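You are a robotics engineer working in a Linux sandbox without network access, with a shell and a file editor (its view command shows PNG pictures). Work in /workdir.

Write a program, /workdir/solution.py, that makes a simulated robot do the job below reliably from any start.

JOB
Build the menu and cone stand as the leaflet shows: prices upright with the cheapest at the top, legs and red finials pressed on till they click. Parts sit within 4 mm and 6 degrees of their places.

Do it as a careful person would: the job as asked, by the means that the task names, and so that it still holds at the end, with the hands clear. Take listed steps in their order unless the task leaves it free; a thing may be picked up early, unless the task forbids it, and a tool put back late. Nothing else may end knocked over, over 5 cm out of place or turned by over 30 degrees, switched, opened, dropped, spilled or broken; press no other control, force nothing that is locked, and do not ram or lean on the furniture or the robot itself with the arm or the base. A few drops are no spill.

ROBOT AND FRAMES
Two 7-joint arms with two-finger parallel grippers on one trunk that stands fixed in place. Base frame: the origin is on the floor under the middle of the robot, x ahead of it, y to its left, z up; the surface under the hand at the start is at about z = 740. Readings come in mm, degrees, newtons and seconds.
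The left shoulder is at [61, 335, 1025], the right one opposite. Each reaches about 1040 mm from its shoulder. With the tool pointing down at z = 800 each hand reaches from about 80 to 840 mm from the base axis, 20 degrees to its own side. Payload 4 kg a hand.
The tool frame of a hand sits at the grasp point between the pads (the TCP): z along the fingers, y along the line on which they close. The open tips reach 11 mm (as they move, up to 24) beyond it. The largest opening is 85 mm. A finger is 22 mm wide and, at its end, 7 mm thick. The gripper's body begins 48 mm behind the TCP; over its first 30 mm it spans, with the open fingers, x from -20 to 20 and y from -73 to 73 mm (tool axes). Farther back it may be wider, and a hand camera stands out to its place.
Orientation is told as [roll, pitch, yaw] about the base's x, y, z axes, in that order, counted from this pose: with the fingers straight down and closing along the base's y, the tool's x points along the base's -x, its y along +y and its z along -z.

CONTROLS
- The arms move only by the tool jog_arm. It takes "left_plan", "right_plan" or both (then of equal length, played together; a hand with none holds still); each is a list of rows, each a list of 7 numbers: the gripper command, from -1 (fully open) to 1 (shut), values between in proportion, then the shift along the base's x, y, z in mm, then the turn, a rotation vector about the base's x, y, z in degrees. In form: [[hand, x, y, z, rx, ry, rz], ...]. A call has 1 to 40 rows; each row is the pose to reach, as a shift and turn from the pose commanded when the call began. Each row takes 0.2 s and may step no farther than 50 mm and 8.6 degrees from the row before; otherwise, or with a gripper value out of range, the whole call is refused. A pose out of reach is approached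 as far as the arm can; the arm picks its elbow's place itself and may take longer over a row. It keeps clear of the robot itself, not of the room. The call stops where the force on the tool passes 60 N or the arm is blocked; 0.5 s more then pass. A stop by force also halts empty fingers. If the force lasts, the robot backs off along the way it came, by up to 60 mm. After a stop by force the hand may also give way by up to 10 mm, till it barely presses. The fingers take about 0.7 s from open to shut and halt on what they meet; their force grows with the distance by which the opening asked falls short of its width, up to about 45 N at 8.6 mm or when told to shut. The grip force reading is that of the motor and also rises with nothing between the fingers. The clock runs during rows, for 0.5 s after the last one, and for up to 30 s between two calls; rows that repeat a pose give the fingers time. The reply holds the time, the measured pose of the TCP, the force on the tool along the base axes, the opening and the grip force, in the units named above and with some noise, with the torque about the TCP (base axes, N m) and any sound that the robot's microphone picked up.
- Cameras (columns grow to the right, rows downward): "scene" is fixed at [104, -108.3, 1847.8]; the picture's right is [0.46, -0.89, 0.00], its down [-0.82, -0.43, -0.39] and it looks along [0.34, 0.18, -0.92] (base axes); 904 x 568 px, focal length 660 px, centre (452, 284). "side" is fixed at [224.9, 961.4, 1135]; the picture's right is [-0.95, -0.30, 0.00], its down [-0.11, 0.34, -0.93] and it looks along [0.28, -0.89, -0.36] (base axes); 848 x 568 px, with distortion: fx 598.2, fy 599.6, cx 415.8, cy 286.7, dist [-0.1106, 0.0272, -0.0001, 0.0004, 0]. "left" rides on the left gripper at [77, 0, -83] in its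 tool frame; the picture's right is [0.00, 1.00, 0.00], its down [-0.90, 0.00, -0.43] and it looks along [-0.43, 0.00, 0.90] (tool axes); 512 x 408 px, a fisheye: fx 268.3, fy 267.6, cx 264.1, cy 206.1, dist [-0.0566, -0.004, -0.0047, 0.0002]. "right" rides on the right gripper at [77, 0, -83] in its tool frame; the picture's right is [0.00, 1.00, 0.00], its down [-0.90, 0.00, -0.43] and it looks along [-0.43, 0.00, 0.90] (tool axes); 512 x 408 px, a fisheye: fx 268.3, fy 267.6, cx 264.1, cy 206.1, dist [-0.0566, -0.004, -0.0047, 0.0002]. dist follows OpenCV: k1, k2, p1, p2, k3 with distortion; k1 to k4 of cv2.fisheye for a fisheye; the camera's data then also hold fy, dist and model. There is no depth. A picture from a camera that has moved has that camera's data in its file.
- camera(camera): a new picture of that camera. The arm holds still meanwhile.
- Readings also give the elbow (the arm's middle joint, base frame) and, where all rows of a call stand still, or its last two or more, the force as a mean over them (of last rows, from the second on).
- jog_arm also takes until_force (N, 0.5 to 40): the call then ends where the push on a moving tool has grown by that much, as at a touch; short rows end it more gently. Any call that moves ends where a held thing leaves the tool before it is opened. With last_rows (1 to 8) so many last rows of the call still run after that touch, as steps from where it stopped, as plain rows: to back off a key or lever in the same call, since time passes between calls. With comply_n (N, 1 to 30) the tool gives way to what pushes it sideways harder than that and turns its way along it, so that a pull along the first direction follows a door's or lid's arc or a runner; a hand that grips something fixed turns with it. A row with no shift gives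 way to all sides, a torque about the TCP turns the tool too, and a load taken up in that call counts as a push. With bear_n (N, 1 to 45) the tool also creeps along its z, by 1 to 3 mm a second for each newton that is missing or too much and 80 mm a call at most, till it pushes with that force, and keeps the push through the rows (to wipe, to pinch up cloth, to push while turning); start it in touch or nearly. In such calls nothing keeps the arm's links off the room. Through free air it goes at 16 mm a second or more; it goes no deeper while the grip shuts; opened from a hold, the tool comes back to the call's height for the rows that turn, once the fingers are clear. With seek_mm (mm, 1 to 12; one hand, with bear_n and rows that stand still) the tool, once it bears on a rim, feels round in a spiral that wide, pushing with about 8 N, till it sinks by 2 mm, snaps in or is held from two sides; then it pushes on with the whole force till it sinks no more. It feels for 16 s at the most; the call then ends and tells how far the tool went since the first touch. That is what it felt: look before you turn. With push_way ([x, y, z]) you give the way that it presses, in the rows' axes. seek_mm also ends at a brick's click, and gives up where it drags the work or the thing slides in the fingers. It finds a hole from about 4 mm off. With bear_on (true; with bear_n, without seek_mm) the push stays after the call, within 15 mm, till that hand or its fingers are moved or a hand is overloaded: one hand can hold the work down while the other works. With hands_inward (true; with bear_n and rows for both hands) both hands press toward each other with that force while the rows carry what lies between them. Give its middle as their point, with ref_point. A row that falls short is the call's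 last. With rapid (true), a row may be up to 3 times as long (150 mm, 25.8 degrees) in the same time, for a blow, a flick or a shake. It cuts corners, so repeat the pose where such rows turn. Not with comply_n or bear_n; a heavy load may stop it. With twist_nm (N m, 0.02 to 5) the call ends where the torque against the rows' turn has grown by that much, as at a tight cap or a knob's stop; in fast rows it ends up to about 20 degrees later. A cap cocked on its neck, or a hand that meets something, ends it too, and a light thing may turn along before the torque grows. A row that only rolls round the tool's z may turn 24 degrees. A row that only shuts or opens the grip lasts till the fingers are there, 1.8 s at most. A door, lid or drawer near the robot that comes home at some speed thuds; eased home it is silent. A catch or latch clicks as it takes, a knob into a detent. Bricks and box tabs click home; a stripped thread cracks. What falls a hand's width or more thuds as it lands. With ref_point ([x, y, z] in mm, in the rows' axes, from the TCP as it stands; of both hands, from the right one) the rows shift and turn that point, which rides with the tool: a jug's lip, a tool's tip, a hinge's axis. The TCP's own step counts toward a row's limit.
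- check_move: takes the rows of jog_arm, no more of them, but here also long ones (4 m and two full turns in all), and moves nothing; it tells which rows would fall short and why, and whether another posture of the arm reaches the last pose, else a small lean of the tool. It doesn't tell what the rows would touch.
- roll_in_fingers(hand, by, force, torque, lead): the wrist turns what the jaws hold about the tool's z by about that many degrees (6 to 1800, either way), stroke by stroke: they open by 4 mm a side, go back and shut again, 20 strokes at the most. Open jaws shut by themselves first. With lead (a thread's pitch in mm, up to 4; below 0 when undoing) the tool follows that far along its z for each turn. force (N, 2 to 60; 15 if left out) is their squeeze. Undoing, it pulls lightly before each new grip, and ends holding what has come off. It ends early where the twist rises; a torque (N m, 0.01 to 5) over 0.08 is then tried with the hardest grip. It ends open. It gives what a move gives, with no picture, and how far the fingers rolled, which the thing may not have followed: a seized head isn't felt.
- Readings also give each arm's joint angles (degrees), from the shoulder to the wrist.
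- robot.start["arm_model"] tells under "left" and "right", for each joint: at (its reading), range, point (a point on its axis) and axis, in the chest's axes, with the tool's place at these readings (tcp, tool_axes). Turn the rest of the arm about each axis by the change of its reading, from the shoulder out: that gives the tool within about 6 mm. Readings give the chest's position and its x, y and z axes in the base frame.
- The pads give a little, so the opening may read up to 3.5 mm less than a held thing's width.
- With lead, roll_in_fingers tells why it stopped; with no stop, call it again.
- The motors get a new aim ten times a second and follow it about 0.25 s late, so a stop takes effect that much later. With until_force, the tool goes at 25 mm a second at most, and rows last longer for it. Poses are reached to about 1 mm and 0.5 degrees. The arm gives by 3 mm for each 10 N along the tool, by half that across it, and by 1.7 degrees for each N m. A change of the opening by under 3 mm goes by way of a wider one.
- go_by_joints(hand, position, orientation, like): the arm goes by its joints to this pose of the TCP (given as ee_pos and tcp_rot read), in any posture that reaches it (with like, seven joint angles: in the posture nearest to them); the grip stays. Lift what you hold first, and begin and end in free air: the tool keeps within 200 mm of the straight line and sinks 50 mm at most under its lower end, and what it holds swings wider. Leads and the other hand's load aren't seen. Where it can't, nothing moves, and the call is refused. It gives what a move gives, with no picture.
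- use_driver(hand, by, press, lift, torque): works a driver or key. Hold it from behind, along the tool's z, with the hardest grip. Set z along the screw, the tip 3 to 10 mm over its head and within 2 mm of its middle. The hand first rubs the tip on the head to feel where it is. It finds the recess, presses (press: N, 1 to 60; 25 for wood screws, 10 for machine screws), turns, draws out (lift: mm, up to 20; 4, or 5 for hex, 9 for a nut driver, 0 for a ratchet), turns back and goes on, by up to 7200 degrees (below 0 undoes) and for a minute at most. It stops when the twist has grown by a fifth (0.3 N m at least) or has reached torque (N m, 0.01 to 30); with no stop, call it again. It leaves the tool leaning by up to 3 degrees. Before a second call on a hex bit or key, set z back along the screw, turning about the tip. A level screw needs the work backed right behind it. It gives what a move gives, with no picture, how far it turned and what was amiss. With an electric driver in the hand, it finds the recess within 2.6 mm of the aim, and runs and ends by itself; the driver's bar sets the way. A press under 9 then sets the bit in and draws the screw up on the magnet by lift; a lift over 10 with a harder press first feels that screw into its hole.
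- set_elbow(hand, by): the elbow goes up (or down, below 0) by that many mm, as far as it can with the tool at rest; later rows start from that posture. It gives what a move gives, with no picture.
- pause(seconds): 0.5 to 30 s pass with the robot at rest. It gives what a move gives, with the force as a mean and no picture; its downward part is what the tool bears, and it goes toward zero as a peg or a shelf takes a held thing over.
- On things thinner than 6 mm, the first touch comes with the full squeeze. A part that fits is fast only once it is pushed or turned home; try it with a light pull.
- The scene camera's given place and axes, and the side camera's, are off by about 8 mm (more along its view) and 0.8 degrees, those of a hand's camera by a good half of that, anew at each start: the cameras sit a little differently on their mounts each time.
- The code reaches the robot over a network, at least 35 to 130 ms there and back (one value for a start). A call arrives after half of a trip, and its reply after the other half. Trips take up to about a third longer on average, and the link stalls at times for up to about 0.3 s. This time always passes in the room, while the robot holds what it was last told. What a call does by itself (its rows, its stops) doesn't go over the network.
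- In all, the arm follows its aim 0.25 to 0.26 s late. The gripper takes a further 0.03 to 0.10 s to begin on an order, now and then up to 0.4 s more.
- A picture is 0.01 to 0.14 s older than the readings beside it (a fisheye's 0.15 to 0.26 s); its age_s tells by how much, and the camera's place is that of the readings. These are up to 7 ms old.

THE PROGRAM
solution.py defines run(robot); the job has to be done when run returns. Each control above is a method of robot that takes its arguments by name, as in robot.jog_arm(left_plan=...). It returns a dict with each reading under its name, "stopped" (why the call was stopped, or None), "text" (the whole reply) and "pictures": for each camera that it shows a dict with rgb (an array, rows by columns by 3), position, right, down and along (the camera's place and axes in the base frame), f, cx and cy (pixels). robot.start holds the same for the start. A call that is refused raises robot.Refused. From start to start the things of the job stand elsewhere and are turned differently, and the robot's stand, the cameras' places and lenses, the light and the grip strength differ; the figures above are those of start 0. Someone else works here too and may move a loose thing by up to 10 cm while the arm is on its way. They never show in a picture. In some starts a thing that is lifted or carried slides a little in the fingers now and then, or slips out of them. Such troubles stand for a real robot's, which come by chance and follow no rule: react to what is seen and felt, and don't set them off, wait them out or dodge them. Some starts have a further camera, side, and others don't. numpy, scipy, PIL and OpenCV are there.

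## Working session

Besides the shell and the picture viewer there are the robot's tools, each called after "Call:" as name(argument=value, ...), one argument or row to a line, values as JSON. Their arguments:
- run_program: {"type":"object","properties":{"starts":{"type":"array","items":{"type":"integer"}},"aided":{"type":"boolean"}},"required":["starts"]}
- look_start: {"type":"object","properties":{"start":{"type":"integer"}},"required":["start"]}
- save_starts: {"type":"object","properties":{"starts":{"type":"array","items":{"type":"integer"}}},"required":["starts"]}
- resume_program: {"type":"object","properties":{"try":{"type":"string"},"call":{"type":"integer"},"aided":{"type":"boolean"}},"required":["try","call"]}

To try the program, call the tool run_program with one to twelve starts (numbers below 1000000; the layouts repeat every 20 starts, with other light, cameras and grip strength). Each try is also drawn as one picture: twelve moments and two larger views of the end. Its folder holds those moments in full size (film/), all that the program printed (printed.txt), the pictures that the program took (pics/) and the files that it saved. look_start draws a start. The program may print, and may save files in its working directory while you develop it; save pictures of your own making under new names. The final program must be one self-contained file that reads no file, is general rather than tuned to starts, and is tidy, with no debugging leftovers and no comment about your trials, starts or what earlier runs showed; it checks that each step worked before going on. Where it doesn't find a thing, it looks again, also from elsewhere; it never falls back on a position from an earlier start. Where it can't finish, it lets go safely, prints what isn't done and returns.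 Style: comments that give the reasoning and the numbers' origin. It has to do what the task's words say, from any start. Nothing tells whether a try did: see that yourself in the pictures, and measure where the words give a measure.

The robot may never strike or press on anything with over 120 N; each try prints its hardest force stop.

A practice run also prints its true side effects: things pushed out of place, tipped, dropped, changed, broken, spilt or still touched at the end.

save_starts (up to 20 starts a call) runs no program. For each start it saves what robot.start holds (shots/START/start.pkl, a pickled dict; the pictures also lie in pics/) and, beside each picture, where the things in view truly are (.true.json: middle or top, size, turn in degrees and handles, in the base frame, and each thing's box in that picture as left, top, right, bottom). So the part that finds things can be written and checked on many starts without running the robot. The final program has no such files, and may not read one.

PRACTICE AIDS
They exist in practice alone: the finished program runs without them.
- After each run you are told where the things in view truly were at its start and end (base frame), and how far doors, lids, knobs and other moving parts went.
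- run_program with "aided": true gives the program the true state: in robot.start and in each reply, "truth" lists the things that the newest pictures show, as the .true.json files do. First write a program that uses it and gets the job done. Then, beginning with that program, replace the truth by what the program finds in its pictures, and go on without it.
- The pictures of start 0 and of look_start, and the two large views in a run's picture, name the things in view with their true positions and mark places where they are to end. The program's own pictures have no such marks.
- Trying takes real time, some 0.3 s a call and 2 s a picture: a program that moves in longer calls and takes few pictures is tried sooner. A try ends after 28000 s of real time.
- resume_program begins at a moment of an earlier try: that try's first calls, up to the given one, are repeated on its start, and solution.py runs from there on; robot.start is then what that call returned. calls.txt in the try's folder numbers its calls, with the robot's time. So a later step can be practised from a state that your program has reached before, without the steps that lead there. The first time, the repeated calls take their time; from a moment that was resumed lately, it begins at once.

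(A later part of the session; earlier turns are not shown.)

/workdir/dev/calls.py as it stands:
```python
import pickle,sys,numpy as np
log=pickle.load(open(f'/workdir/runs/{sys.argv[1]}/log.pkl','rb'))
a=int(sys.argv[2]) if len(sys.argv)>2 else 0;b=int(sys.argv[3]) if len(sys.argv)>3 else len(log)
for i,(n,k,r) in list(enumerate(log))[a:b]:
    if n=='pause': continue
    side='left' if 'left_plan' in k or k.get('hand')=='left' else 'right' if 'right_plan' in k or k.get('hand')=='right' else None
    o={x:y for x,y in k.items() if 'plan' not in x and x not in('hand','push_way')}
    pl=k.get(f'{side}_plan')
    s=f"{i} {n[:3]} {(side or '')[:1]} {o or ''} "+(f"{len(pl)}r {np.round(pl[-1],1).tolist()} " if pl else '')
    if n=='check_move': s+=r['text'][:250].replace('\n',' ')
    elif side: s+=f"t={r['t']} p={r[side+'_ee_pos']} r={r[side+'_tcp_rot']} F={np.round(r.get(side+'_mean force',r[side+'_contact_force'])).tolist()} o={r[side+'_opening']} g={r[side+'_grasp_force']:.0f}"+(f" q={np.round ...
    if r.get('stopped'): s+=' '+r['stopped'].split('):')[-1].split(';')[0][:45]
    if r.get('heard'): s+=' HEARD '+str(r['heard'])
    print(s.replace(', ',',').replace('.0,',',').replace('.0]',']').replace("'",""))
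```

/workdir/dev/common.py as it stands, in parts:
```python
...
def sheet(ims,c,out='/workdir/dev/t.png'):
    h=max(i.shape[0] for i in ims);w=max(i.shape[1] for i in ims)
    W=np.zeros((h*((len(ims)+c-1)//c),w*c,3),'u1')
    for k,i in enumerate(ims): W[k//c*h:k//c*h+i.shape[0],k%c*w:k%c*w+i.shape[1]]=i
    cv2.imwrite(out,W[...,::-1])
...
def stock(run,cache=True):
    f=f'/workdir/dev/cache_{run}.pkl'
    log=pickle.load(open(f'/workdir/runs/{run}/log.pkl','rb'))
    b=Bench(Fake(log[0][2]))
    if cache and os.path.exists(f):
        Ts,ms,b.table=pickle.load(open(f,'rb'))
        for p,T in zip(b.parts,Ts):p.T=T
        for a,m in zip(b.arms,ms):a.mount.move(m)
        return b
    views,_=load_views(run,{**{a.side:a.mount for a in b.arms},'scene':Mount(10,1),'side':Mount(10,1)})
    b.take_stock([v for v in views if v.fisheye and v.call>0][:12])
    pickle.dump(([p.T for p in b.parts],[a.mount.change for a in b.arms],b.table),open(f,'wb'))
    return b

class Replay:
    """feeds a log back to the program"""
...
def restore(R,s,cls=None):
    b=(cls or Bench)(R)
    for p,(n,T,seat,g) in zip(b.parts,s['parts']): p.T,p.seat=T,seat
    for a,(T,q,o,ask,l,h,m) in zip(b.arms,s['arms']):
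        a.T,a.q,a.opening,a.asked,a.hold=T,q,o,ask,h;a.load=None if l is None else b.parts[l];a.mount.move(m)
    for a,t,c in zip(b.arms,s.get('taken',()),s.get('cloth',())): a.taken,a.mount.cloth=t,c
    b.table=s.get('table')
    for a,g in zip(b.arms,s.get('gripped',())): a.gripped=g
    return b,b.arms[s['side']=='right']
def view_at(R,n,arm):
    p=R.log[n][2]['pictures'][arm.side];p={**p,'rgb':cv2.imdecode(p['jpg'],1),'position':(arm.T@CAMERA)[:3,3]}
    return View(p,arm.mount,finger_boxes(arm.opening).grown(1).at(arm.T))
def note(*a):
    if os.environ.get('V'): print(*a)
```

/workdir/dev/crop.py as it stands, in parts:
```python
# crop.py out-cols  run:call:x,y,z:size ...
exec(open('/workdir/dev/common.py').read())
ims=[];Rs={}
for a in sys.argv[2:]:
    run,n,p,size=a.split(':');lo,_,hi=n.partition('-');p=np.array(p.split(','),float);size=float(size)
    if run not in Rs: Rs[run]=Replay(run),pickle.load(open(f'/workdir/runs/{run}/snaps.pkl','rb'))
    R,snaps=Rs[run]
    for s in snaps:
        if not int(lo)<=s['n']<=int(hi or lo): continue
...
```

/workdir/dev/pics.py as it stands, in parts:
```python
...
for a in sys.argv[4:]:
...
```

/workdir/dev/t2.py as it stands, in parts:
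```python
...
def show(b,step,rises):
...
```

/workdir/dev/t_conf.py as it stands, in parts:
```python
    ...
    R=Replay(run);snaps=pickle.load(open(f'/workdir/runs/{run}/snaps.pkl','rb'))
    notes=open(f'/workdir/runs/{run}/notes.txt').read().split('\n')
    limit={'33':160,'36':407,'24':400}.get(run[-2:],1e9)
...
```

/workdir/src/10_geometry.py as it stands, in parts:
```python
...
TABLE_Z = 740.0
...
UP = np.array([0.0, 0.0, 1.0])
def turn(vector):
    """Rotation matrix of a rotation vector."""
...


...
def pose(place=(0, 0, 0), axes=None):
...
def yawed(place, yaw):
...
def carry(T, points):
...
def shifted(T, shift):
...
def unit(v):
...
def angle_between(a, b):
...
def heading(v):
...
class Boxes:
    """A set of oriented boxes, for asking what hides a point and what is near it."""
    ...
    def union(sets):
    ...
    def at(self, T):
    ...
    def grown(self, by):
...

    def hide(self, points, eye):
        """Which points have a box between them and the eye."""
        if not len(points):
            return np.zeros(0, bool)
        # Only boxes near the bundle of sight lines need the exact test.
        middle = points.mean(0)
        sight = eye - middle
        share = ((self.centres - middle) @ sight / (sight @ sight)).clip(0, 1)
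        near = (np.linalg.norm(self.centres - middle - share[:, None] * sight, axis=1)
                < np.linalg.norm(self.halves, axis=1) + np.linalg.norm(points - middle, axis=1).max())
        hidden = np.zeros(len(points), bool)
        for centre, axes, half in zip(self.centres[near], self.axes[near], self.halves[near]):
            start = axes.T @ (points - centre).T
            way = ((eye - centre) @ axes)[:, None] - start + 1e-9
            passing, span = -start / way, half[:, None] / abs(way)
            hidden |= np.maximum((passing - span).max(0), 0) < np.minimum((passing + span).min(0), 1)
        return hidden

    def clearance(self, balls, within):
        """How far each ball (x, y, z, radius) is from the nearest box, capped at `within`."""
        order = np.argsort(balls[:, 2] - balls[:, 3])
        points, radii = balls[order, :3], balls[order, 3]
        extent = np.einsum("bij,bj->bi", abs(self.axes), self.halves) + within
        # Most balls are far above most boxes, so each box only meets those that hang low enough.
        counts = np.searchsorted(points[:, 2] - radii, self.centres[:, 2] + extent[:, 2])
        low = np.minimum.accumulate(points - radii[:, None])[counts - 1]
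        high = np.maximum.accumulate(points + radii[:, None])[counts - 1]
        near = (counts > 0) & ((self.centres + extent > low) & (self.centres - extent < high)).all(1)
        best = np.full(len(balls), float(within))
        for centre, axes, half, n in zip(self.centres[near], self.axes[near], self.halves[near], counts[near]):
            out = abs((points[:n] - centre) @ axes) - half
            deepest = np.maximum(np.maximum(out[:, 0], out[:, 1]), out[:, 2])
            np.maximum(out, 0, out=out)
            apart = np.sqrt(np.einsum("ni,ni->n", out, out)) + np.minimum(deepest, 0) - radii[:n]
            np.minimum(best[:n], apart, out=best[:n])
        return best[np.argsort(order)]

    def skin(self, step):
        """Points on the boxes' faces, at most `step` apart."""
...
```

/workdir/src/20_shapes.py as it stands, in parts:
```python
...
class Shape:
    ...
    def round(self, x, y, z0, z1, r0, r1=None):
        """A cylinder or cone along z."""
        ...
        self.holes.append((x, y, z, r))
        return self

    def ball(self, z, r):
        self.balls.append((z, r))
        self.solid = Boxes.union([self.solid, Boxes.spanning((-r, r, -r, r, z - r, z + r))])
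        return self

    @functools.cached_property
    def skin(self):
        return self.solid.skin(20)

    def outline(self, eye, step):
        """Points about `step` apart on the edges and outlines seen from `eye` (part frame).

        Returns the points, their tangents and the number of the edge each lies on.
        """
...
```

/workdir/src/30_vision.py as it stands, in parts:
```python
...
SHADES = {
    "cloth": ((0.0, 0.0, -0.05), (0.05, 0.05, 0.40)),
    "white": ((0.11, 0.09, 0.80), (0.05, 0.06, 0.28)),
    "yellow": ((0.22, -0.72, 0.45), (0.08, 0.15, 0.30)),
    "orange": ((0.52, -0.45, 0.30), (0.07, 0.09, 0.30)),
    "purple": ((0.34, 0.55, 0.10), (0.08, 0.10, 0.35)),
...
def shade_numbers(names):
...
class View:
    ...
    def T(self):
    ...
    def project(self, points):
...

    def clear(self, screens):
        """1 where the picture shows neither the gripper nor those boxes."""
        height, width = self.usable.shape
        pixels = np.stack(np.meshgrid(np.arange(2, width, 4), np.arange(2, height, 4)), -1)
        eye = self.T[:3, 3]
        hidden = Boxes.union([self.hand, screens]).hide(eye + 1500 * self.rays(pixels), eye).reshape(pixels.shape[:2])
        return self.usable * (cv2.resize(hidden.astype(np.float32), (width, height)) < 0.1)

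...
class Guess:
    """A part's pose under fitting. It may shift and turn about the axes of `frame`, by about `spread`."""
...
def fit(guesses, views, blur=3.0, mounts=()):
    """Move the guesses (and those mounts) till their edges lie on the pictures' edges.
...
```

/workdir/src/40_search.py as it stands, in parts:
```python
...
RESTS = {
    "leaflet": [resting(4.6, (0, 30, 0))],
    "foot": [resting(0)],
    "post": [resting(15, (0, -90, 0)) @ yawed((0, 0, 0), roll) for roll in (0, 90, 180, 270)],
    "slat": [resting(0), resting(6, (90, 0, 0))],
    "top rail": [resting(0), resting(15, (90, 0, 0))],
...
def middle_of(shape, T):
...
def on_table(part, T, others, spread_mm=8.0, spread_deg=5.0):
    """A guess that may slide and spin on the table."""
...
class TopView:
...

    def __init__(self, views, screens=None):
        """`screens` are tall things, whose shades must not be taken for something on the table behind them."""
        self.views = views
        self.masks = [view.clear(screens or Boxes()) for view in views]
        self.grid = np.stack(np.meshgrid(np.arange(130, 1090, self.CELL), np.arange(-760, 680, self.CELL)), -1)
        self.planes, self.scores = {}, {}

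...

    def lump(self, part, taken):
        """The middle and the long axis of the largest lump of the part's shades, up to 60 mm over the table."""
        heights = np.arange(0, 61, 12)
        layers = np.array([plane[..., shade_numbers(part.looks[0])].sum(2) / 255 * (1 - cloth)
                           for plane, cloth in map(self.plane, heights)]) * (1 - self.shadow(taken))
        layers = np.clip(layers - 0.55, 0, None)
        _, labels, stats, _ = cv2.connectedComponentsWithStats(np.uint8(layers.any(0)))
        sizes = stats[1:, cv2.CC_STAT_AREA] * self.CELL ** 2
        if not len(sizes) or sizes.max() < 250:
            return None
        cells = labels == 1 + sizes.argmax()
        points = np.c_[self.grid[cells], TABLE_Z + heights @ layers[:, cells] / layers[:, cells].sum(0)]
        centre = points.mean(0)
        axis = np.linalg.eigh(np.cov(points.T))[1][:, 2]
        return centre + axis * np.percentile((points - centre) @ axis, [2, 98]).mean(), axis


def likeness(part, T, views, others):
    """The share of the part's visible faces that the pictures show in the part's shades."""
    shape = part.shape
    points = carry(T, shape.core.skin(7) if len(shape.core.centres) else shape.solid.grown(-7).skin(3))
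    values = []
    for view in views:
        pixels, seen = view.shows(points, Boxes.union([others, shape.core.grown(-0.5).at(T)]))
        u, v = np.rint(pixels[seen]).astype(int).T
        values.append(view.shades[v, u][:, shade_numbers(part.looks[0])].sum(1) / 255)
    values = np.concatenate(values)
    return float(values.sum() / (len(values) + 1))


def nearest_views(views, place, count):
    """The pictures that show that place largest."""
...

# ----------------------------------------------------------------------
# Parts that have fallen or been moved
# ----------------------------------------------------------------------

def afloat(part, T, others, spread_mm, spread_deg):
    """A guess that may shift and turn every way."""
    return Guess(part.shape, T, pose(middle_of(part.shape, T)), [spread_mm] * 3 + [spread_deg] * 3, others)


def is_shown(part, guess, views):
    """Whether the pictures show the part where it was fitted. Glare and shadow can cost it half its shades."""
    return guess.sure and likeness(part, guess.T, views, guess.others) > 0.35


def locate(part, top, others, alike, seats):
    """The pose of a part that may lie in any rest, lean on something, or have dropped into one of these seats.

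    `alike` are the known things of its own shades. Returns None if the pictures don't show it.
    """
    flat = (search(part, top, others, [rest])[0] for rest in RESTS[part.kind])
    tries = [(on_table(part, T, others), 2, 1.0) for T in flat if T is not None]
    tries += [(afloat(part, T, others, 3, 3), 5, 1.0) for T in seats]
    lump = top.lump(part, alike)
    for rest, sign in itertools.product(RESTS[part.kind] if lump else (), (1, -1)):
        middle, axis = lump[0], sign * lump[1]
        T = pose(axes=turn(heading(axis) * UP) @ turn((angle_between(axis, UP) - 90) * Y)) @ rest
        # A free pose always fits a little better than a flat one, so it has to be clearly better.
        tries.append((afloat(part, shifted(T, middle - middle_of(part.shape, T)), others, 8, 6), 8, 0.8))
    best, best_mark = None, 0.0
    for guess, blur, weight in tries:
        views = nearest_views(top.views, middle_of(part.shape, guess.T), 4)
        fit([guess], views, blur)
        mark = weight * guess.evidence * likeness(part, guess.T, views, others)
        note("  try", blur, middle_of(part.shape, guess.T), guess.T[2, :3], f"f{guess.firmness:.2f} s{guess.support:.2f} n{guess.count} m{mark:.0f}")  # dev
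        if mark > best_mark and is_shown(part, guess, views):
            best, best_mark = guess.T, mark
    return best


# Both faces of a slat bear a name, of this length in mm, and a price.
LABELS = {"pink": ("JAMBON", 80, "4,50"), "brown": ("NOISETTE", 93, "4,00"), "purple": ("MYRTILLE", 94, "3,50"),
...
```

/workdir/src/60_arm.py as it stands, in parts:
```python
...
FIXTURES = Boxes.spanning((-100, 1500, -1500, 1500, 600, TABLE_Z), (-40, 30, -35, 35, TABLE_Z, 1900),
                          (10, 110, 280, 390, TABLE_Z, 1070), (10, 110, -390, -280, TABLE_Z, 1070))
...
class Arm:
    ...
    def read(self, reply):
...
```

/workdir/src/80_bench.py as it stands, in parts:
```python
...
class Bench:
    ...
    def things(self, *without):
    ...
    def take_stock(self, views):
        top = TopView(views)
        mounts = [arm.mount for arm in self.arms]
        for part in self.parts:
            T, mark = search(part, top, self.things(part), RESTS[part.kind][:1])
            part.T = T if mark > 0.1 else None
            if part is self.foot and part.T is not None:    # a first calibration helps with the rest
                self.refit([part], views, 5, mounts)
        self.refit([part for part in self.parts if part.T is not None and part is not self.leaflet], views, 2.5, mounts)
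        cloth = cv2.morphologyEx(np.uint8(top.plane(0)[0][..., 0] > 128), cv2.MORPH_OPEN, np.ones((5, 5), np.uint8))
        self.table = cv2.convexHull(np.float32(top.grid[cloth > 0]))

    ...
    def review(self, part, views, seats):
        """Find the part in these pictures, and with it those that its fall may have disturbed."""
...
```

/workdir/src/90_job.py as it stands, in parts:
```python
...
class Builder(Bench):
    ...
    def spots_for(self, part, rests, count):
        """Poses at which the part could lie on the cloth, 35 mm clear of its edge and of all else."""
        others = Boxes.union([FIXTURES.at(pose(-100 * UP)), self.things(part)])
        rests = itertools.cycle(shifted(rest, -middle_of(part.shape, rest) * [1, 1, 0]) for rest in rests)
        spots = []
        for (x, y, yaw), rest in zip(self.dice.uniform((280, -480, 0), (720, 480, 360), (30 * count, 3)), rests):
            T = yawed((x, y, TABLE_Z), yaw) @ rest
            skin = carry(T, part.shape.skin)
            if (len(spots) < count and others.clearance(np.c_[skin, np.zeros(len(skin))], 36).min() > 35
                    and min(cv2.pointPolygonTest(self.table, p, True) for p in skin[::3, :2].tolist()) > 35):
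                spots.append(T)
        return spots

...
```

```bash
cd /workdir; cat > dev/n.sh <<'E'
#!/bin/bash
# n.sh run from to
awk -v a=$2 -v b=$3 '{n=substr($1,2)+0} n>=a&&n<=b' runs/$1/notes.txt | grep -v "$4 in True\| check \|  try\| disturbed\|hold unsure\|^\[[0-9]*\] == .* [0-9.]*  [0-9]*$\| slid \[[-0-9. ]*\] [01] " | uniq -f1 | cut -c1-140 | sed 's/array//g; s/  */ /g'
E
chmod +x dev/n.sh; for a in "46 0 810" "47 0 100" "50 0 1375" "51 0 520" "55 0 1140"; do set -- $a; echo "--- $1"; dev/n.sh 010_start$1 $2 $3 | grep -v "in False.* h 14"; done; python3 dev/calls.py 010_start42 328 336
```

```text
--- 46
[130] unsure [ 7.7 -0.2 0. -0. -0. 0.5] 0.007440462797902642 0.08236441016197205
[130] SETBACK the pink slat is not where it was
[160] look for pink slat True (([512. , 415. , 751.1]), ([-0., -0., 1.]))
[160] text 0.75
[268] DROP orange slat [284.7 411. 824. ]
[270] SETBACK the orange slat has slipped out of the fingers
[301] look for orange slat True (([287. , 407.9, 750.9]), ([0., 0., 1.]))
[301] text 0.36
[409] DROP top rail [590.2 264.3 927.6]
[411] SETBACK the top rail has slipped out of the fingers
[440] look for top rail True (([586.6, 270.7, 768. ]), ([-0., -0., 1.]))
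[609] DROP trough [ 356.6 -247.5 937.7]
[611] SETBACK the trough has slipped out of the fingers
[642] look for trough True (([ 359. , -263.4, 748.3]), ([ 0., -0., 1.]))
[721] DROP cone [424.7 -41.2 983.7]
[723] SETBACK the cone has slipped out of the fingers
[736] look for cone True None
[803] look for cone False None
[803] SETBACK the cone is nowhere to be seen
--- 47
[66] DROP post [ 492.1 -375.2 838.3]
[68] SETBACK the post has slipped out of the fingers
[97] look for post True (([ 475.3, -430.6, 755.3]), ([ 1., -0., -0.]))
[97] SETBACK no hand can bring the post to its place
--- 50
[97] unsure [17.8 -3.1 0. -0. -0. 0.2] 0.027012978171295377 0.09675482660531998
[97] SETBACK the post is not where it was
[128] look for post True (([ 503.7, -427.7, 755.3]), ([ 1., -0., 0.]))
[166] DROP pink slat [562.8 247.1 839. ]
[168] SETBACK the pink slat has slipped out of the fingers
[197] look for pink slat True (([561.4, 252.1, 751.3]), ([-0., -0., 1.]))
[197] text 0.71
[385] DROP top rail [653.9 -62.8 864.7]
[387] SETBACK the top rail has slipped out of the fingers
[417] look for top rail True (([651.5, -70. , 768.1]), ([-0., -0., 1.]))
[465] DROP finial [ 388. -473.4 864.9]
[467] SETBACK the finial has slipped out of the fingers
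[496] look for finial True (([ 378.7, -479. , 754.1]), ([-1. , -0. , 0.1]))
[553] in False al 0.4 h 13.6 13.1 stand ['0.62', '0.00'] [ 0. 0.3 -0. ]
[565] in False al 0.1 h 13.2 13.0 stand ['0.59', '0.00'] [-0.2 0. 0.1]
[575] in False al 0.3 h 13.1 12.9 stand ['0.61', '0.00'] [0. 0.3 0.1]
[576] SETBACK the finial does not go in
[622] look for finial True (([ 647.3, -163.8, 752.5]), ([-1. , -0. , 0.2]))
[670] SETBACK the finial does not go in
[709] look for finial True (([ 660.8, -134.4, 754. ]), ([-1. , 0. , -0.3]))
[709] == finial right 5.0 RELAY 11
[761] in False al 0.4 h 12.5 11.8 stand ['0.54', '0.31'] [0.1 0.1 0.1]
[773] in False al 0.4 h 13.5 13.7 stand ['0.53', '0.37'] [ 0.3 -0.2 0.1]
[783] in False al 0.1 h 13.6 13.8 stand ['0.51', '0.31'] [-0. 0.1 0. ]
[784] SETBACK the finial does not go in
[822] look for finial True (([ 494.7, -196.1, 752.5]), ([ 0., -0., 1.]))
[850] in False al 0.6 h 13.4 12.9 stand ['0.45', '0.73'] [ 0.1 -0.2 0. ]
[863] in False al 0.6 h 13.0 12.5 stand ['0.49', '0.77'] [-0.1 -0. 0. ]
[875] in False al 0.3 h 12.8 12.6 stand ['0.36', '0.74'] [0.1 0. 0. ]
[876] SETBACK the finial does not go in
[915] look for finial True (([ 632.8, -172.8, 752.5]), ([-1. , -0. , 0.2]))
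[940] in False al 0.2 h 13.1 12.8 stand ['0.54', '0.48'] [-0.3 -0.2 -0. ]
[951] in False al 0.1 h 13.1 8.4 stand ['0.59', '0.73'] [ 0.1 0. -0.1]
[964] in False al 0.4 h 10.4 9.6 stand ['0.59', '0.55'] [ 0.1 -0.6 0.1]
[965] SETBACK the finial does not go in
[1003] look for finial True (([ 559.3, -213.6, 752.5]), ([-0., 0., 1.]))
[1031] in False al 0.5 h 13.1 12.9 stand ['0.57', '0.88'] [ 0. -0.2 -0. ]
[1045] in False al 0.6 h 13.0 12.9 stand ['0.56', '0.86'] [-0. -0. 0.]
[1057] in False al 0.5 h 13.0 12.9 stand ['0.55', '0.88'] [ 0.1 -0.4 -0. ]
[1058] SETBACK the finial does not go in
[1187] look for cone rail True (([ 632.3, -362.6, 747.8]), ([ 0., -0., 1.]))
[1198] DROP cone rail [ 626.7 -378.3 801.5]
[1200] SETBACK the cone rail has slipped out of the fingers
[1230] look for cone rail True (([ 631.5, -362.3, 748.1]), ([ 0., -0., 1.]))
[1320] == cone right 4.5 RELAY 19
--- 51
[71] DROP post [ 548.9 1.6 1045.9]
[73] SETBACK the post has slipped out of the fingers
[86] look for post True None
[153] look for post False (([ 457. , -370.6, 755. ]), ([-0., -1., 0.]))
[160] unsure [ -0.9 -0. 0. 0. -0. -10.4] 0.008628581294226993 0.01705026440322399
[160] SETBACK the post is not where it was
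[191] look for post True (([ 506.7, -446.8, 755.5]), ([ 1., 0., -0.]))
[204] look for post True None
[272] look for post False (([ 506.5, -446. , 755. ]), ([ 0., -1., 0.]))
[282] unsure [-0.1 -0.3 -0. 0. 0. -0. ] 0.18050634572328916 0.6563351154327393
[282] SETBACK the post is not where it was
[295] look for post True None
[362] look for post False None
[362] SETBACK the post is nowhere to be seen
[432] look for post False (([ 506.4, -446.2, 755. ]), ([ 0., -1., 0.]))
[464] in False al 0.7 h 24.9 22.2 stand ['0.54'] [-0. 0.1 -0. ]
[479] in False al 2.2 h 23.9 20.8 stand ['0.44'] [-0. -0. -0.]
[491] in False al 0.5 h 13.6 12.4 stand ['0.49'] [ 0.1 0.1 -0. ]
[492] SETBACK the post does not go in
[503] unsure [ 0.4 3.4 0. -0. -0. 0.5] 0.23059254937968673 0.5165370106697083
[503] SETBACK the post is not where it was
--- 55
[184] DROP purple slat [438. 154.7 805.7]
[186] SETBACK the purple slat has slipped out of the fingers
[217] look for purple slat True (([453.8, 158.7, 748.1]), ([-0., 1., -0.]))
[217] text -0.69
[217] == purple slat left 1.9 MEET 24
[238] meet [-0.3 -0. -0. -0.3 -0.1 0.3] 0.42 0.86
[241] meet [-0.3 -0.1 -0.4 -0.2 -0.5 0. ] 0.37 0.82
[390] DROP top rail [ 426.3 -94.4 1062.1]
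[392] SETBACK the top rail has slipped out of the fingers
[407] look for top rail True None
[459] look for top rail False None
[459] SETBACK the top rail is nowhere to be seen
[511] look for top rail False None
[511] SETBACK the top rail is nowhere to be seen
[563] look for top rail False None
[563] SETBACK the top rail is nowhere to be seen
[615] look for top rail False None
[615] SETBACK the top rail is nowhere to be seen
[667] look for top rail False None
[667] SETBACK the top rail is nowhere to be seen
[719] look for top rail False None
[719] SETBACK the top rail is nowhere to be seen
[771] look for top rail False None
[771] SETBACK the top rail is nowhere to be seen
[839] DROP leg [ 389.6 -350.2 809.6]
[841] SETBACK the leg has slipped out of the fingers
[870] look for leg True (([ 387. , -351.3, 771.1]), ([-0., -0., 1.]))
[965] slid [-4.4 0.9 -3.5 1. ] 2 0.71 0.85
[990] DROP cone rail [ 711.1 -475.1 906.6]
[992] SETBACK the cone rail has slipped out of the fingers
[1021] look for cone rail True (([ 717.8, -457.9, 747.9]), ([-0., -0., 1.]))
[1075] look for cone True (([ 297. , -167.6, 756. ]), ([-1. , -0. , 0.2]))
[1103] look for cone True (([ 278.2, -102.5, 756.1]), ([-1. , 0. , 0.2]))
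[1134] SETBACK no hand can bring the cone to its place
328 cam  {camera: left} 
329 jog l  4r [0.4,-1.6,0.4,-55.8,0.3,-0.3,-0.2] t=583.9 p=[481.2,255.4,804.1] r=[-0.1,15.7,88.8] F=[1,-1,0] o=25.7 g=0
331 cam  {camera: left} 
332 jog l  2r [0.4,0.8,-0.5,-4.4,-0.3,0.1,0.4] t=586.2 p=[482.1,255.5,799.1] r=[-0.2,16.2,89.2] F=[-0,1,0] o=25.7 g=0
333 jog l {until_force: 6} 14r [0.4,0,0,-29.6,0,0,0] t=589.1 p=[483.1,253.9,780.3] r=[-0.5,16.2,89.1] F=[0,-0,1] o=25.7 g=0  the force on the tool changed by as much as 
334 jog l  3r [0.4,0,0,0,0,0,0] t=590.3 p=[482.7,255,780.2] r=[0,16.3,89.2] F=[-0,0,0] o=25.7 g=0
335 jog l  7r [0.4,0,0,90,0,0,0] t=592.3 p=[483.1,254.6,871] r=[-0.1,16.3,89.2] F=[1,-1,0] o=25.7 g=0
```

```bash
cd /workdir; export OMP_NUM_THREADS=1 OPENBLAS_NUM_THREADS=1; python3 - <<'E'
import pickle
log=pickle.load(open('runs/010_start42/log.pkl','rb'))
print(log[333][2]['stopped'])
for n in (333,372,411,412,413):
    r=log[n][2]
    if 'left_ee_pos' in r: print(n,log[n][0],r['left_ee_pos'],r['left_tcp_rot'],r['left_joint angles'],r['left_contact_force'],r['left_torque'],bool(r['stopped']))
print([ (t['name'],t['centre'],t['yaw']) for t in log[331][2]['truth'] if 'slat' in t['name'] or 'top' in t['name']])
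E
python3 dev/pics.py 010_start42 3 1 331 370 410 2>&1 | tail -1; grep -n "\[40[0-9]\] ==\|\[363\] ==\|\[3[12][0-9]\] ==" runs/010_start42/notes.txt
```

```text
stopped in row 12 (left hand): the force on the tool changed by as much as was asked; the commanded pose now lies on the row's line, as far along as the tool got
333 jog_arm [483.1, 253.9, 780.3] [-0.5, 16.2, 89.1] [-10.9, 40.3, -13.5, 110.8, -14.9, 30.4, 104.3] [0.4, -0.1, 0.8] [0.01, 0.02, 0.01] True
372 jog_arm [483.4, 254.1, 780.4] [-0.2, 16.2, 88.9] [-13.0, 41.0, -16.6, 110.2, -10.5, 30.7, 100.5] [-0.1, 1.0, 0.3] [0.02, -0.03, 0.0] True
411 jog_arm [482.3, 255.5, 769.1] [0.0, 16.3, 89.0] [-14.8, 42.8, -19.0, 110.4, -7.3, 28.9, 97.9] [-0.2, -0.4, -0.5] [0.0, 0.0, -0.02] False
412 jog_arm [482.3, 255.5, 769.1] [0.0, 16.3, 89.0] [-14.8, 42.8, -19.0, 110.4, -7.2, 28.9, 97.9] [-0.6, -0.2, 0.3] [0.01, 0.0, 0.0] False
413 jog_arm [483.0, 255.3, 861.1] [-0.1, 16.3, 89.0] [-15.3, 31.8, -19.4, 106.7, -9.1, 43.1, 96.3] [-0.1, -0.3, -0.2] [0.0, 0.02, 0.0] False
[('white price slat', [513.0, 257.0, 751.0], -90.0), ('yellow price slat', [672.0, 292.0, 751.0], -87.0), ('orange price slat', [439.0, 317.0, 751.0], 99.0), ('purple price slat', [553.0, 298.0, 751.0], -95.0), ('brown price slat', [483.0, 260.0, 751.0], -91.0), ('pink price slat', [594.0, -71.0, 827.0], -94.0), ('top rail', [559.0, 115.0, 768.0], -4.0)]
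108:[324] == brown slat left 1.5  10
133:[363] == brown slat left 1.5  3
158:[402] == brown slat left 1.4  7
```

View /workdir/dev/t.png

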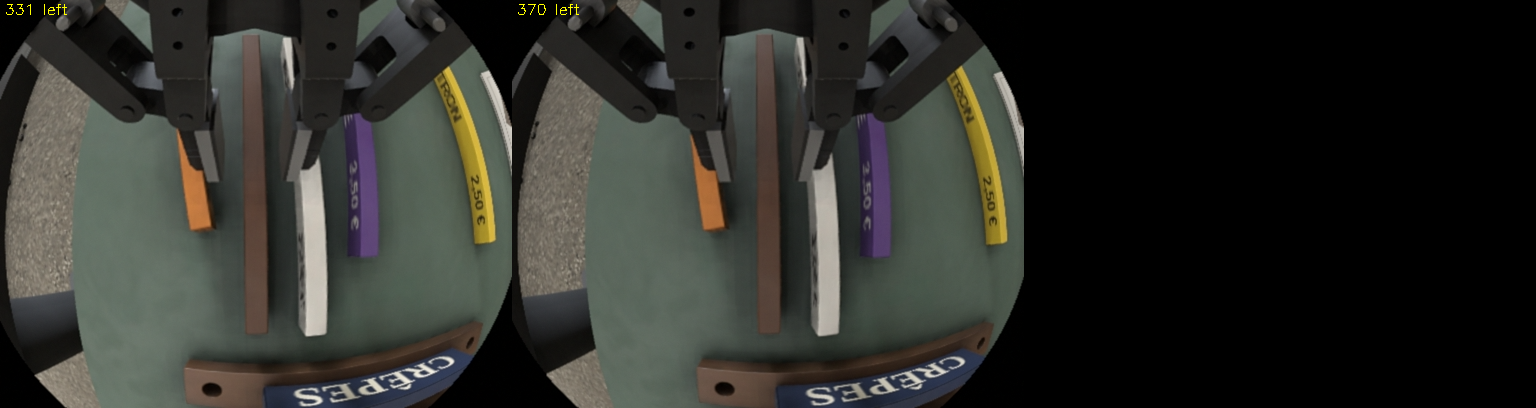

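```bash
cd /workdir; export OMP_NUM_THREADS=1 OPENBLAS_NUM_THREADS=1
cat > dev/t_loc.py <<'E'
# t_loc.py run:from-to:name ...   locate offline
exec(open('/workdir/dev/common.py').read())
_R={}
def case(run,lo,hi):
    if run not in _R: _R.clear();_R[run]=Replay(run),pickle.load(open(f'/workdir/runs/{run}/snaps.pkl','rb'))
    R,snaps=_R[run];ss=[s for s in snaps if lo<=s['n']<=hi];b,_=restore(R,ss[0],Builder);views=[];tr={}
    for s in ss:
        _,arm=restore(R,s);arm.mount=b.arms[arm.side=='right'].mount;views.append(view_at(R,s['n'],arm))
        for t in R.log[s['n']][2].get('truth',[]): tr[t['name'],tuple(t['centre'])]=t
    return b,views,list(tr.values())
if not globals().get('LIB'):
  for a in sys.argv[1:]:
    run,r,name=a.split(':');b,views,tr=case('010_start'+run,*map(int,r.split('-')))
    p=next(p for p in b.parts if p.name==name and p.T is None);t0=time.time()
    b.review(p,views,[]);print(a,None if p.T is None else (middle_of(p.shape,p.T),p.T[2,:3]),round(time.time()-t0),[(t['centre'],t['tilt']) for t in tr if name.split()[0] in t['name']])
E
V=1 python3 dev/t_loc.py "55:393-407:top rail" "45:291-310:purple slat" 2>&1 | cut -c1-200; python3 - <<'E'
import subprocess
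subprocess.run("python3 dev/crop.py 6 010_start55:393-407:370,-114,768:330 010_start45:291-310:582,-64,780:300 010_start46:724-736:456,-104,859:250 010_start51:74-86:576,128,774:300",shell=True)
E
```

```text
  try 2 [372.28 -69.66 768.  ] [-0.  0.  1.] f0.06 s0.17 n595 m-52
  try 2 [390.25 -77.32 755.  ] [0. 1. 0.] f0.04 s0.20 n544 m-41
  try 8 [747.01 -27.71 765.45] [0.1  0.03 0.99] f0.20 s0.40 n25 m0
  try 8 [747.01 -27.71 765.45] [-0.1  -0.03  0.99] f0.20 s0.40 n25 m0
  try 8 [735.04 -27.67 771.06] [0.21 0.98 0.01] f0.16 s0.33 n40 m-0
  try 8 [743.98 -27.08 766.73] [-0.17  0.99  0.02] f0.14 s0.34 n26 m-0
  try 2 [ 278.23 -101.54  756.02] [-0.98  0.    0.2 ] f0.66 s0.76 n211 m63
  try 2 [ 308.07 -138.29  797.48] [ 0. -0. -1.] f0.16 s0.24 n166 m-10
  try 8 [355.2  420.27 764.11] [-1.   -0.    0.08] f0.03 s0.31 n102 m-3
  try 8 [361.28 430.48 758.44] [-0.92 -0.    0.39] f0.04 s0.33 n116 m-2
  try 8 [358.43 452.87 794.65] [-0.06 -0.04 -1.  ] f0.05 s0.32 n73 m-2
  try 8 [358.43 452.87 794.65] [ 0.06  0.04 -1.  ] f0.05 s0.32 n73 m-2
disturbed cone [298.07 -74.1  755.97] [ 278.23 -101.54  756.02]
55:393-407:top rail None 6 [([383.0, -114.0, 789.0], 21)]
  try 8 [575.99 -62.51 765.04] [ 0.21 -0.06  0.98] f0.26 s0.60 n48 m9
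  try 8 [575.99 -62.51 765.04] [-0.21  0.06  0.98] f0.26 s0.60 n48 m9
  try 8 [579.27 -61.33 765.85] [ 0.17  0.98 -0.05] f0.47 s0.70 n46 m12
  try 8 [579.29 -61.52 765.9 ] [-0.16  0.99  0.05] f0.47 s0.70 n46 m12
45:291-310:purple slat (array([579.27, -61.33, 765.85]), array([ 0.17,  0.98, -0.05])) 2 [([582.0, -64.0, 780.0], 90)]
```

View /workdir/dev/t.png

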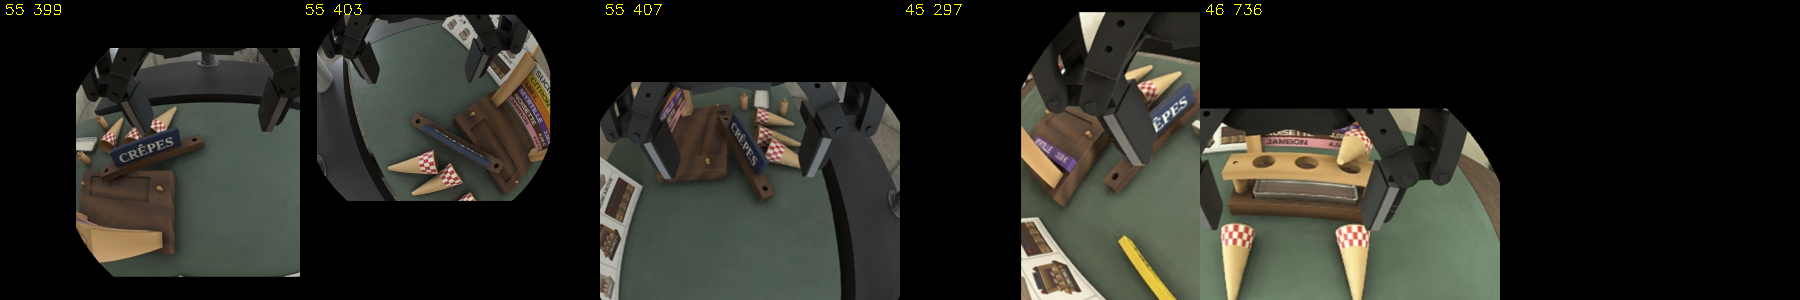

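```bash
cd /workdir; export OMP_NUM_THREADS=1 OPENBLAS_NUM_THREADS=1; cp -r src dev/src_010
cat > dev/ed.py <<'E'
import re
def sub(f,a,b):
    f='/workdir/src/'+f;s=open(f).read();assert s.count(a)==1,(f,a[:60],s.count(a));open(f,'w').write(s.replace(a,b))
def cut(f,a,z,b):
    """replace from the start of a up to (not including) z"""
    f='/workdir/src/'+f;s=open(f).read();assert s.count(a)==1,(f,a,s.count(a));i=s.index(a);j=s.index(z,i+1) if z else len(s);open(f,'w').write(s[:i]+b+s[j:])
E
python3 - <<'E'
exec(open('dev/ed.py').read())
cut('10_geometry.py','    def hide(self, points, eye):','    def clearance(','''    def depths(self, eye, rays):
        """How far each ray runs from the eye before it meets a box."""
        best = np.full(len(rays), np.inf)
        for centre, axes, half in zip(self.centres, self.axes, self.halves):
            way = axes.T @ rays.T + 1e-9
            passing, span = ((centre - eye) @ axes)[:, None] / way, half[:, None] / abs(way)
            enter = np.maximum((passing - span).max(0), 0)
            np.minimum(best, enter, out=best, where=enter < (passing + span).min(0))
        return best

    def hide(self, points, eye):
        """Which points have a box between them and the eye."""
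        if not len(points):
            return np.zeros(0, bool)
        # Only boxes near the bundle of sight lines need the exact test.
        middle = points.mean(0)
        sight = eye - middle
        share = ((self.centres - middle) @ sight / (sight @ sight)).clip(0, 1)
        near = (np.linalg.norm(self.centres - middle - share[:, None] * sight, axis=1)
                < np.linalg.norm(self.halves, axis=1) + np.linalg.norm(points - middle, axis=1).max())
        near = Boxes(self.centres[near], self.axes[near], self.halves[near])
        return near.depths(eye, unit(points - eye)) < np.linalg.norm(points - eye, axis=1)

''')
sub('20_shapes.py','''z - r, z + r))])
''','''z - r, z + r))])
        self.core = Boxes.union([self.core, Boxes([z * UP], [np.eye(3)], [0.55 * r] * 3)])
''')
cut('30_vision.py','    def clear(self, screens):','    @functools.cached_property','''    def clear(self):
        """1 where the picture doesn't show the gripper."""
        height, width = self.usable.shape
        pixels = np.stack(np.meshgrid(np.arange(2, width, 4), np.arange(2, height, 4)), -1)
        hidden = np.isfinite(self.hand.depths(self.T[:3, 3], self.rays(pixels))).reshape(pixels.shape[:2])
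        return self.usable * (cv2.resize(hidden.astype(np.float32), (width, height)) < 0.1)

''')
cut('40_search.py','    def __init__(self, views, screens=None):','        self.grid =','''    def __init__(self, views):
        self.views = views
        self.masks = [view.clear() for view in views]
''')
cut('40_search.py','\n    def lump(self','\n\ndef likeness','')
sub('40_search.py','shape.core.skin(7) if len(shape.core.centres) else shape.solid.grown(-7).skin(3)','shape.core.skin(7)')
cut('40_search.py','\n\n\n\n# -----','# Both faces of a slat','''

# ----------------------------------------------------------------------
# Parts that have fallen or been moved
# ----------------------------------------------------------------------

def afloat(part, T, others, spread_mm, spread_deg):
    """A guess that may shift and turn every way."""
    return Guess(part.shape, T, pose(middle_of(part.shape, T)), [spread_mm] * 3 + [spread_deg] * 3, others)


def long_axis(kind):
    return Z if kind in ("post", "leg", "finial", "cone") else X


def on_cloth(table, points, margin):
    """Which points lie over the cloth, whose outline is `table`, at least that far within its edge."""
    sides = unit(np.roll(table, -1, 0) - table)
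    inward = sides[:, ::-1] * [-1, 1]
    return (points[:, :2] @ inward.T - (table * inward).sum(1)).min(1) > margin


class Traces:
    """Where the pictures show a part's shades and no known thing accounts for them."""

    def __init__(self, part, views, known, table):
        """`known` lists the other things as boxes and the shades that they show."""
        self.part, self.views, self.maps = part, views, []
        own = np.isin(list(SHADES), part.looks[0])
        for view in views:
            shades = view.shades[::2, ::2] / np.float32(255) * view.usable[::2, ::2, None]
            eye, rays = view.T[:3, 3], view.rays(2 * np.indices(shades.shape[:2])[::-1].transpose(1, 2, 0))
            depth = (TABLE_Z - eye[2]) / np.minimum(rays[:, 2], -1e-3)
            # Beyond the cloth the floor shows, which may pass for any shade.
            telling = own & on_cloth(table, eye + depth[:, None] * rays, -40)[:, None]
            for boxes, names in known + [(view.hand, list(SHADES))]:
                reach = boxes.grown(2.5).depths(eye, rays)
                telling[np.ix_(np.isfinite(reach), shade_numbers(names))] = False
                depth = np.minimum(depth, reach)
            votes = (shades * telling.reshape(shades.shape)).sum(2) - shades[..., ~own].sum(2)
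            self.maps.append((votes, depth.reshape(votes.shape)))
        middle = middle_of(part.shape, np.eye(4))
        body = part.shape.core.grown(-1.5).skin(5) - middle
        self.body, self.middle = np.random.default_rng(0).permutation(body)[:70], middle

    def votes(self, points):
        """For each point: the pictures that speak for the part being there, less those against."""
        total = np.zeros(points.shape[:-1], np.float32)
        for view, (votes, depth) in zip(self.views, self.maps):
            u, v = np.moveaxis(np.rint(view.project(points) / 2).astype(int), -1, 0)
            u, v = u.clip(0, votes.shape[1] - 1), v.clip(0, votes.shape[0] - 1)
            total += votes[v, u] * (np.linalg.norm(points - view.T[:3, 3], axis=-1) < depth[v, u])
        return total

    def scores(self, middles, axes):
        return self.votes(middles[:, None] + self.body @ axes.swapaxes(1, 2)).mean(1)

    def score(self, T):
        return float(self.scores(carry(T, self.middle)[None], T[None, :3, :3])[0])

    def best(self, place, radius, dice):
        """The pose with the most votes around that place, up to the stand's height, by breeding random ones."""
        ticks = np.arange(-radius, radius, 8.0)
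        grid = np.stack(np.meshgrid(place[0] + ticks, place[1] + ticks), -1).reshape(-1, 2)
        seeds = []
        for z in TABLE_Z + np.arange(5, 260, 8):
            points = np.c_[grid, np.full(len(grid), z)]
            votes = self.votes(points)
            seeds.append(np.c_[points, votes][votes > 0.5])
        seeds = np.concatenate(seeds)
        if not len(seeds):
            return None
        odds = seeds[:, 3] ** 4
        middles = seeds[dice.choice(len(seeds), 6000, p=odds / odds.sum()), :3]
        axes = Rotation.from_quat(dice.normal(size=(6000, 4))).as_matrix()
        for size in np.geomspace(14, 1.2, 12):
            kept = np.repeat(np.argsort(-self.scores(middles, axes))[:60], 20)
            steps = size * dice.normal(size=(len(kept), 6)) * dice.random((len(kept), 1))
            middles, axes = middles[kept] + steps[:, :3], turn(steps[:, 3:]) @ axes[kept]
        i = self.scores(middles, axes).argmax()
        return pose(middles[i] - axes[i] @ self.middle, axes[i])


def is_shown(part, guess, views):
    """Whether the pictures show the part where it was fitted. Glare and shadow can cost it half its shades."""
    return guess.sure and guess.evidence > 0 and likeness(part, guess.T, views, guess.others) > 0.35


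def settle(part, rough, traces, others, seats):
    """From a rough pose, the exact one: in a rest on the table, leaning on something, or in one of these seats.

    Shades tell the middle and the long axis; which end is which, and which face is up, only the edges do.
    """
    middle, axis = middle_of(part.shape, rough), rough[:3, :3] @ long_axis(part.kind)
    tries = [(afloat(part, T, others, 3, 3), 1.0) for T in seats] + [(afloat(part, rough, others, 5, 8), 0.8)]
    for rest, sign in itertools.product(RESTS[part.kind], (1, -1)):
        resting_axis = rest[:3, :3] @ long_axis(part.kind)
        flat = yawed(TABLE_Z * UP, heading(sign * axis) - heading(resting_axis)) @ rest
        flat = shifted(flat, (middle - middle_of(part.shape, flat)) * [1, 1, 0])
        flat_axis = flat[:3, :3] @ long_axis(part.kind)
        leaning = pose(axes=turn(unit(np.cross(flat_axis, sign * axis)) * angle_between(flat_axis, sign * axis))) @ flat
        leaning = shifted(leaning, middle - middle_of(part.shape, leaning))
        # A free pose always fits a little better than a flat one, so it has to be clearly better.
        tries += [(on_table(part, flat, others), 1.0), (afloat(part, leaning, others, 5, 5), 0.8)]
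    views = nearest_views(traces.views, middle, 5)
    best, best_mark = None, 0.0
    for guess, weight in tries:
        if traces.score(guess.T) > 0.4 * traces.score(rough):
            fit([guess], views, 5)
            mark = weight * guess.evidence * max(traces.score(guess.T), 0)
            note("  try", weight, middle_of(part.shape, guess.T), guess.T[2, :3], f"f{guess.firmness:.2f} s{guess.support:.2f} n{guess.count} v{traces.score(guess.T):.1f} m{mark:.0f}")  # dev
            if mark > best_mark and is_shown(part, guess, views):
                best, best_mark = guess.T, mark
    return best


''')
sub('80_bench.py','cv2.convexHull(np.float32(top.grid[cloth > 0]))','cv2.convexHull(np.float32(top.grid[cloth > 0]))[:, 0]')
sub('90_job.py','min(cv2.pointPolygonTest(self.table, p, True) for p in skin[::3, :2].tolist()) > 35','on_cloth(self.table, skin, 35).all()')
s=open('dev/common.py').read()
s=s.replace("b.table=s.get('table')","b.table=None if s.get('table') is None else s['table'].reshape(-1,2)").replace("Ts,ms,b.table=pickle.load(open(f,'rb'))","Ts,ms,b.table=pickle.load(open(f,'rb'));b.table=b.table.reshape(-1,2)")
open('dev/common.py','w').write(s)
E
cat > dev/t_loc2.py <<'E'
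# all drops of a run: the pictures up to the first "look for" note
LIB=True
exec(open('/workdir/dev/t_loc.py').read())
import re
for run in sys.argv[1:]:
    run,_,only=run.partition(':');run='010_start'+run;L=open(f'/workdir/runs/{run}/notes.txt').read().split('\n');last=0
    for i,l in enumerate(L):
        m=re.match(r'\[(\d+)\] SETBACK the (.*) (has slipped|is not where)',l)
        if not m or only and m[1] not in only.split(',') or (run[-2:] in('47','51') and int(m[1])>200): continue
        name=m[2];e=next((re.match(r'\[(\d+)\]',x)[1] for x in L[i:] if 'look for '+name in x),None)
        if not e: continue
        b,views,tr=case(run,int(m[1])+1,int(e))
        ps=[p for p in b.parts if p.name==name and p.T is None]
        if not ps: continue
        p=ps[0];t0=time.time();place=views[0].T[:3,3]+330*views[0].T[:3,2]
        known=[(o.boxes,list(SHADES) if o.kind=='leaflet' else o.looks[0]) for o in b.parts if o.T is not None]+[(FIXTURES.at(pose(-5*UP)),[]) ]
        T_=Traces(p,views,known,b.table);T=T_.best(place,260,b.dice);t1=time.time()
        tt=[(t['centre'],t['tilt']) for t in tr if name.replace(' slat',' price') in t['name']]
        if T is None: print(run[-2:],m[1],name,len(views),None,tt);continue
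        mid=middle_of(p.shape,T);S=settle(p,T,T_,b.things(p),[]);tt.sort(key=lambda t:np.linalg.norm(t[0]-mid))
        print(run[-2:],m[1],name,len(views),f'v{T_.score(T):.1f}',mid.round(),'->',None if S is None else (middle_of(p.shape,S).round(),S[2,:3].round(1)),tt[:1],f'{t1-t0:.0f}+{time.time()-t1:.0f}s',flush=True)
E
(python3 dev/t_loc2.py 42 44 45 46 > /tmp/a 2>&1 &  python3 dev/t_loc2.py 47 50 51 55 > /tmp/b 2>&1; wait); cat /tmp/a /tmp/b | sed 's/array//g; s/\.0//g; s/  */ /g; s/[()]//g' | cut -c1-150
```

```text
42 73 post 3 v2.3 [ 693. -679. 755.] -> None [[559, -391, 755], 90] 2+4s
42 265 pink slat 7 v5.3 [621. 263. 757.] -> [622., 267., 751.], [-0., 0., 1.] [[622, 266, 751], 0] 5+2s
42 599 top rail 7 v5.8 [570. 129. 768.] -> [569., 127., 768.], [-0., -0., 1.] [[569, 127, 768], 0] 5+3s
42 760 leg 7 v0.4 [ 649. -333. 875.] -> None [] 4+0s
42 1011 cone 7 v6 [447. -63. 759.] -> [453., -64., 756.], [-1. , 0. , 0.2] [[453, -65, 755], 79] 5+1s
44 61 post 7 v5.6 [ 462. -357. 757.] -> [ 464., -359., 755.], [1., 0., 0.] [[464, -359, 755], 90] 4+8s
44 131 post 7 v4.5 [ 607. -384. 761.] -> [ 607., -386., 755.], [ 1., -0., -0.] [[607, -386, 755], 90] 4+6s
44 350 brown slat 7 v5.8 [425. 332. 750.] -> [424., 333., 751.], [-0., 0., 1.] [[424, 334, 751], 0] 4+1s
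44 613 white slat 7 v5.6 [526. 242. 756.] -> [528., 241., 751.], [-0., -0., 1.] [[529, 240, 751], 180] 4+2s
44 757 finial 7 v5 [ 551. -288. 754.] -> [ 553., -287., 752.], [-1. , 0. , 0.2] [[295, -443, 752], 0] 3+1s
44 1003 trough 7 v5.7 [ 376. -350. 760.] -> [ 376., -350., 748.], [-0., -0., 1.] [[376, -350, 748], 0] 4+2s
45 65 post 7 v5.3 [ 461. -375. 768.] -> [ 462., -376., 756.], [ 1., 0., -0.] [[461, -378, 755], 90] 4+6s
45 290 purple slat 7 v0 [598. 124. 944.] -> None [[582, -64, 780], 90] 4+0s
45 694 leg 7 v4.1 [ 462. -219. 775.] -> [ 464., -220., 771.], [ 0., -0., 1.] [] 4+1s
45 828 cone rail 7 v2.7 [ 463. -290. 753.] -> [ 466., -292., 749.], [-0., -0., 1.] [[465, -292, 747], 0] 4+3s
46 130 pink slat 7 v5 [512. 410. 755.] -> [512., 415., 751.], [-0., -0., 1.] [[513, 415, 751], 0] 5+2s
46 270 orange slat 7 v6.2 [287. 408. 751.] -> [287., 408., 751.], [-0., 0., 1.] [[288, 409, 751], 0] 5+2s
46 411 top rail 7 v5.8 [588. 269. 771.] -> [587., 271., 768.], [0., 0., 1.] [[587, 271, 768], 0] 5+3s
46 611 trough 7 v5.5 [ 361. -265. 763.] -> [ 359., -263., 748.], [-0., 0., 1.] [[359, -263, 748], 0] 6+3s
46 723 cone 3 v0.7 [341. 226. 895.] -> None [[298, 75, 755], 79] 2+0s
47 68 post 7 v4.7 [ 477. -442. 761.] -> [ 475., -431., 755.], [ 1., -0., -0.] [[475, -431, 755], 90] 5+8s
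50 97 post 7 v5.1 [ 505. -427. 765.] -> [ 504., -428., 755.], [ 1., -0., 0.] [[504, -428, 755], 90] 4+8s
50 168 pink slat 7 v5.1 [561. 253. 758.] -> [561., 252., 751.], [-0., -0., 1.] [[562, 252, 751], 0] 5+2s
50 387 top rail 7 v5.8 [652. -67. 774.] -> [651., -70., 768.], [0., 0., 1.] [[651, -70, 768], 0] 5+3s
50 467 finial 7 v6.9 [ 377. -478. 755.] -> [ 379., -479., 754.], [-0.3, 0.7, -0.6] [[289, -356, 752], 0] 4+1s
50 1200 cone rail 7 v3 [ 630. -366. 751.] -> [ 632., -362., 748.], [-0., 0., 1.] [[631, -363, 747], 0] 4+3s
51 73 post 3 v1.7 [ 496. -654. 788.] -> None [[458, -370, 755], 90] 1+2s
51 160 post 7 v5.1 [ 504. -447. 759.] -> [ 507., -447., 755.], [ 1., 0., -0.] [[507, -446, 755], 90] 4+6s
55 186 purple slat 7 v5.7 [454. 162. 748.] -> [454., 159., 748.], [-0., 1., -0.] [[454, 159, 746], 90] 4+2s
55 392 top rail 3 v1.9 [ 379. -111. 801.] -> [ 382., -113., 791.], [0.1, 0.3, 0.9] [[383, -114, 789], 21] 2+1s
55 841 leg 7 v4.4 [ 385. -349. 775.] -> [ 387., -351., 771.], [-0., 0., 1.] [] 4+2s
55 992 cone rail 7 v3.3 [ 705. -432. 767.] -> None [[718, -459, 747], 0] 4+0s
```

```bash
cd /workdir; export OMP_NUM_THREADS=1 OPENBLAS_NUM_THREADS=1; cat > dev/t_fin0.py <<'E'
LIB=True
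exec(open('/workdir/dev/t_loc.py').read())
import re
def studies():
    for run in ('010_start40','010_start43','010_start52'):
        L=open(f'/workdir/runs/{run}/notes.txt').read()
        for m in re.finditer(r'\[(\d+)\] STUDY \[(.*)\]\n\[(\d+)\] STUDIED',L):
            yield run,int(m[1]),int(m[3]),np.array(m[2].split(),float)
def crop(v,p,size=19,n=140):
    px=v.project(p[None])[0];h=size*268/np.linalg.norm(v.T[:3,3]-p);k=n/2/h
    return cv2.warpAffine(v.rgb,np.array([[k,0,n/2-k*px[0]],[0,k,n/2-k*px[1]]]),(n,n),flags=cv2.INTER_CUBIC)
if __name__=='__main__' and len(sys.argv)>1:
  ims=[]
  for run,lo,hi,p in studies():
    b,views,tr=case(run,lo-16,hi);t=[(t['tilt'],t['yaw']) for t in tr if 'finial' in t['name'] and np.linalg.norm(t['centre']-p)<9]
    print(run,lo,p,t,len(views));row=[crop(v,p) for v in views[-10:]];ims+=row+[row[0]*0]*(10-len(row))
  sheet(ims,10)
E
python3 dev/t_fin0.py 1
```

```text
010_start40 252 [ 311.  -258.5  752.5] [(0, -145.0)] 4
010_start40 373 [716.6 -16.3 752.5] [(119, -75.0)] 4
010_start40 490 [642.9 -24.3 752.5] [(90, -31.0)] 5
010_start43 107 [647.7  26.9 754.2] [] 4
010_start43 155 [777.   33.3 755.2] [(81, -94.0)] 4
010_start43 255 [663.5 -34.2 754. ] [] 4
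010_start43 321 [776.7  33.6 755.2] [(81, -94.0)] 4
010_start43 415 [661.3 -31.2 754. ] [] 4
010_start43 481 [778.   33.7 752.5] [(81, -94.0)] 4
010_start43 534 [641.4  28.7 754.1] [] 4
010_start52 104 [640.7 -85.4 752.5] [(180, 86.0)] 5
010_start52 155 [311.1  40.  752.5] [] 4
010_start52 205 [610.3  50.3 752.5] [(81, 47.0)] 4
010_start52 254 [632.5 -35.  752.4] [] 5
```

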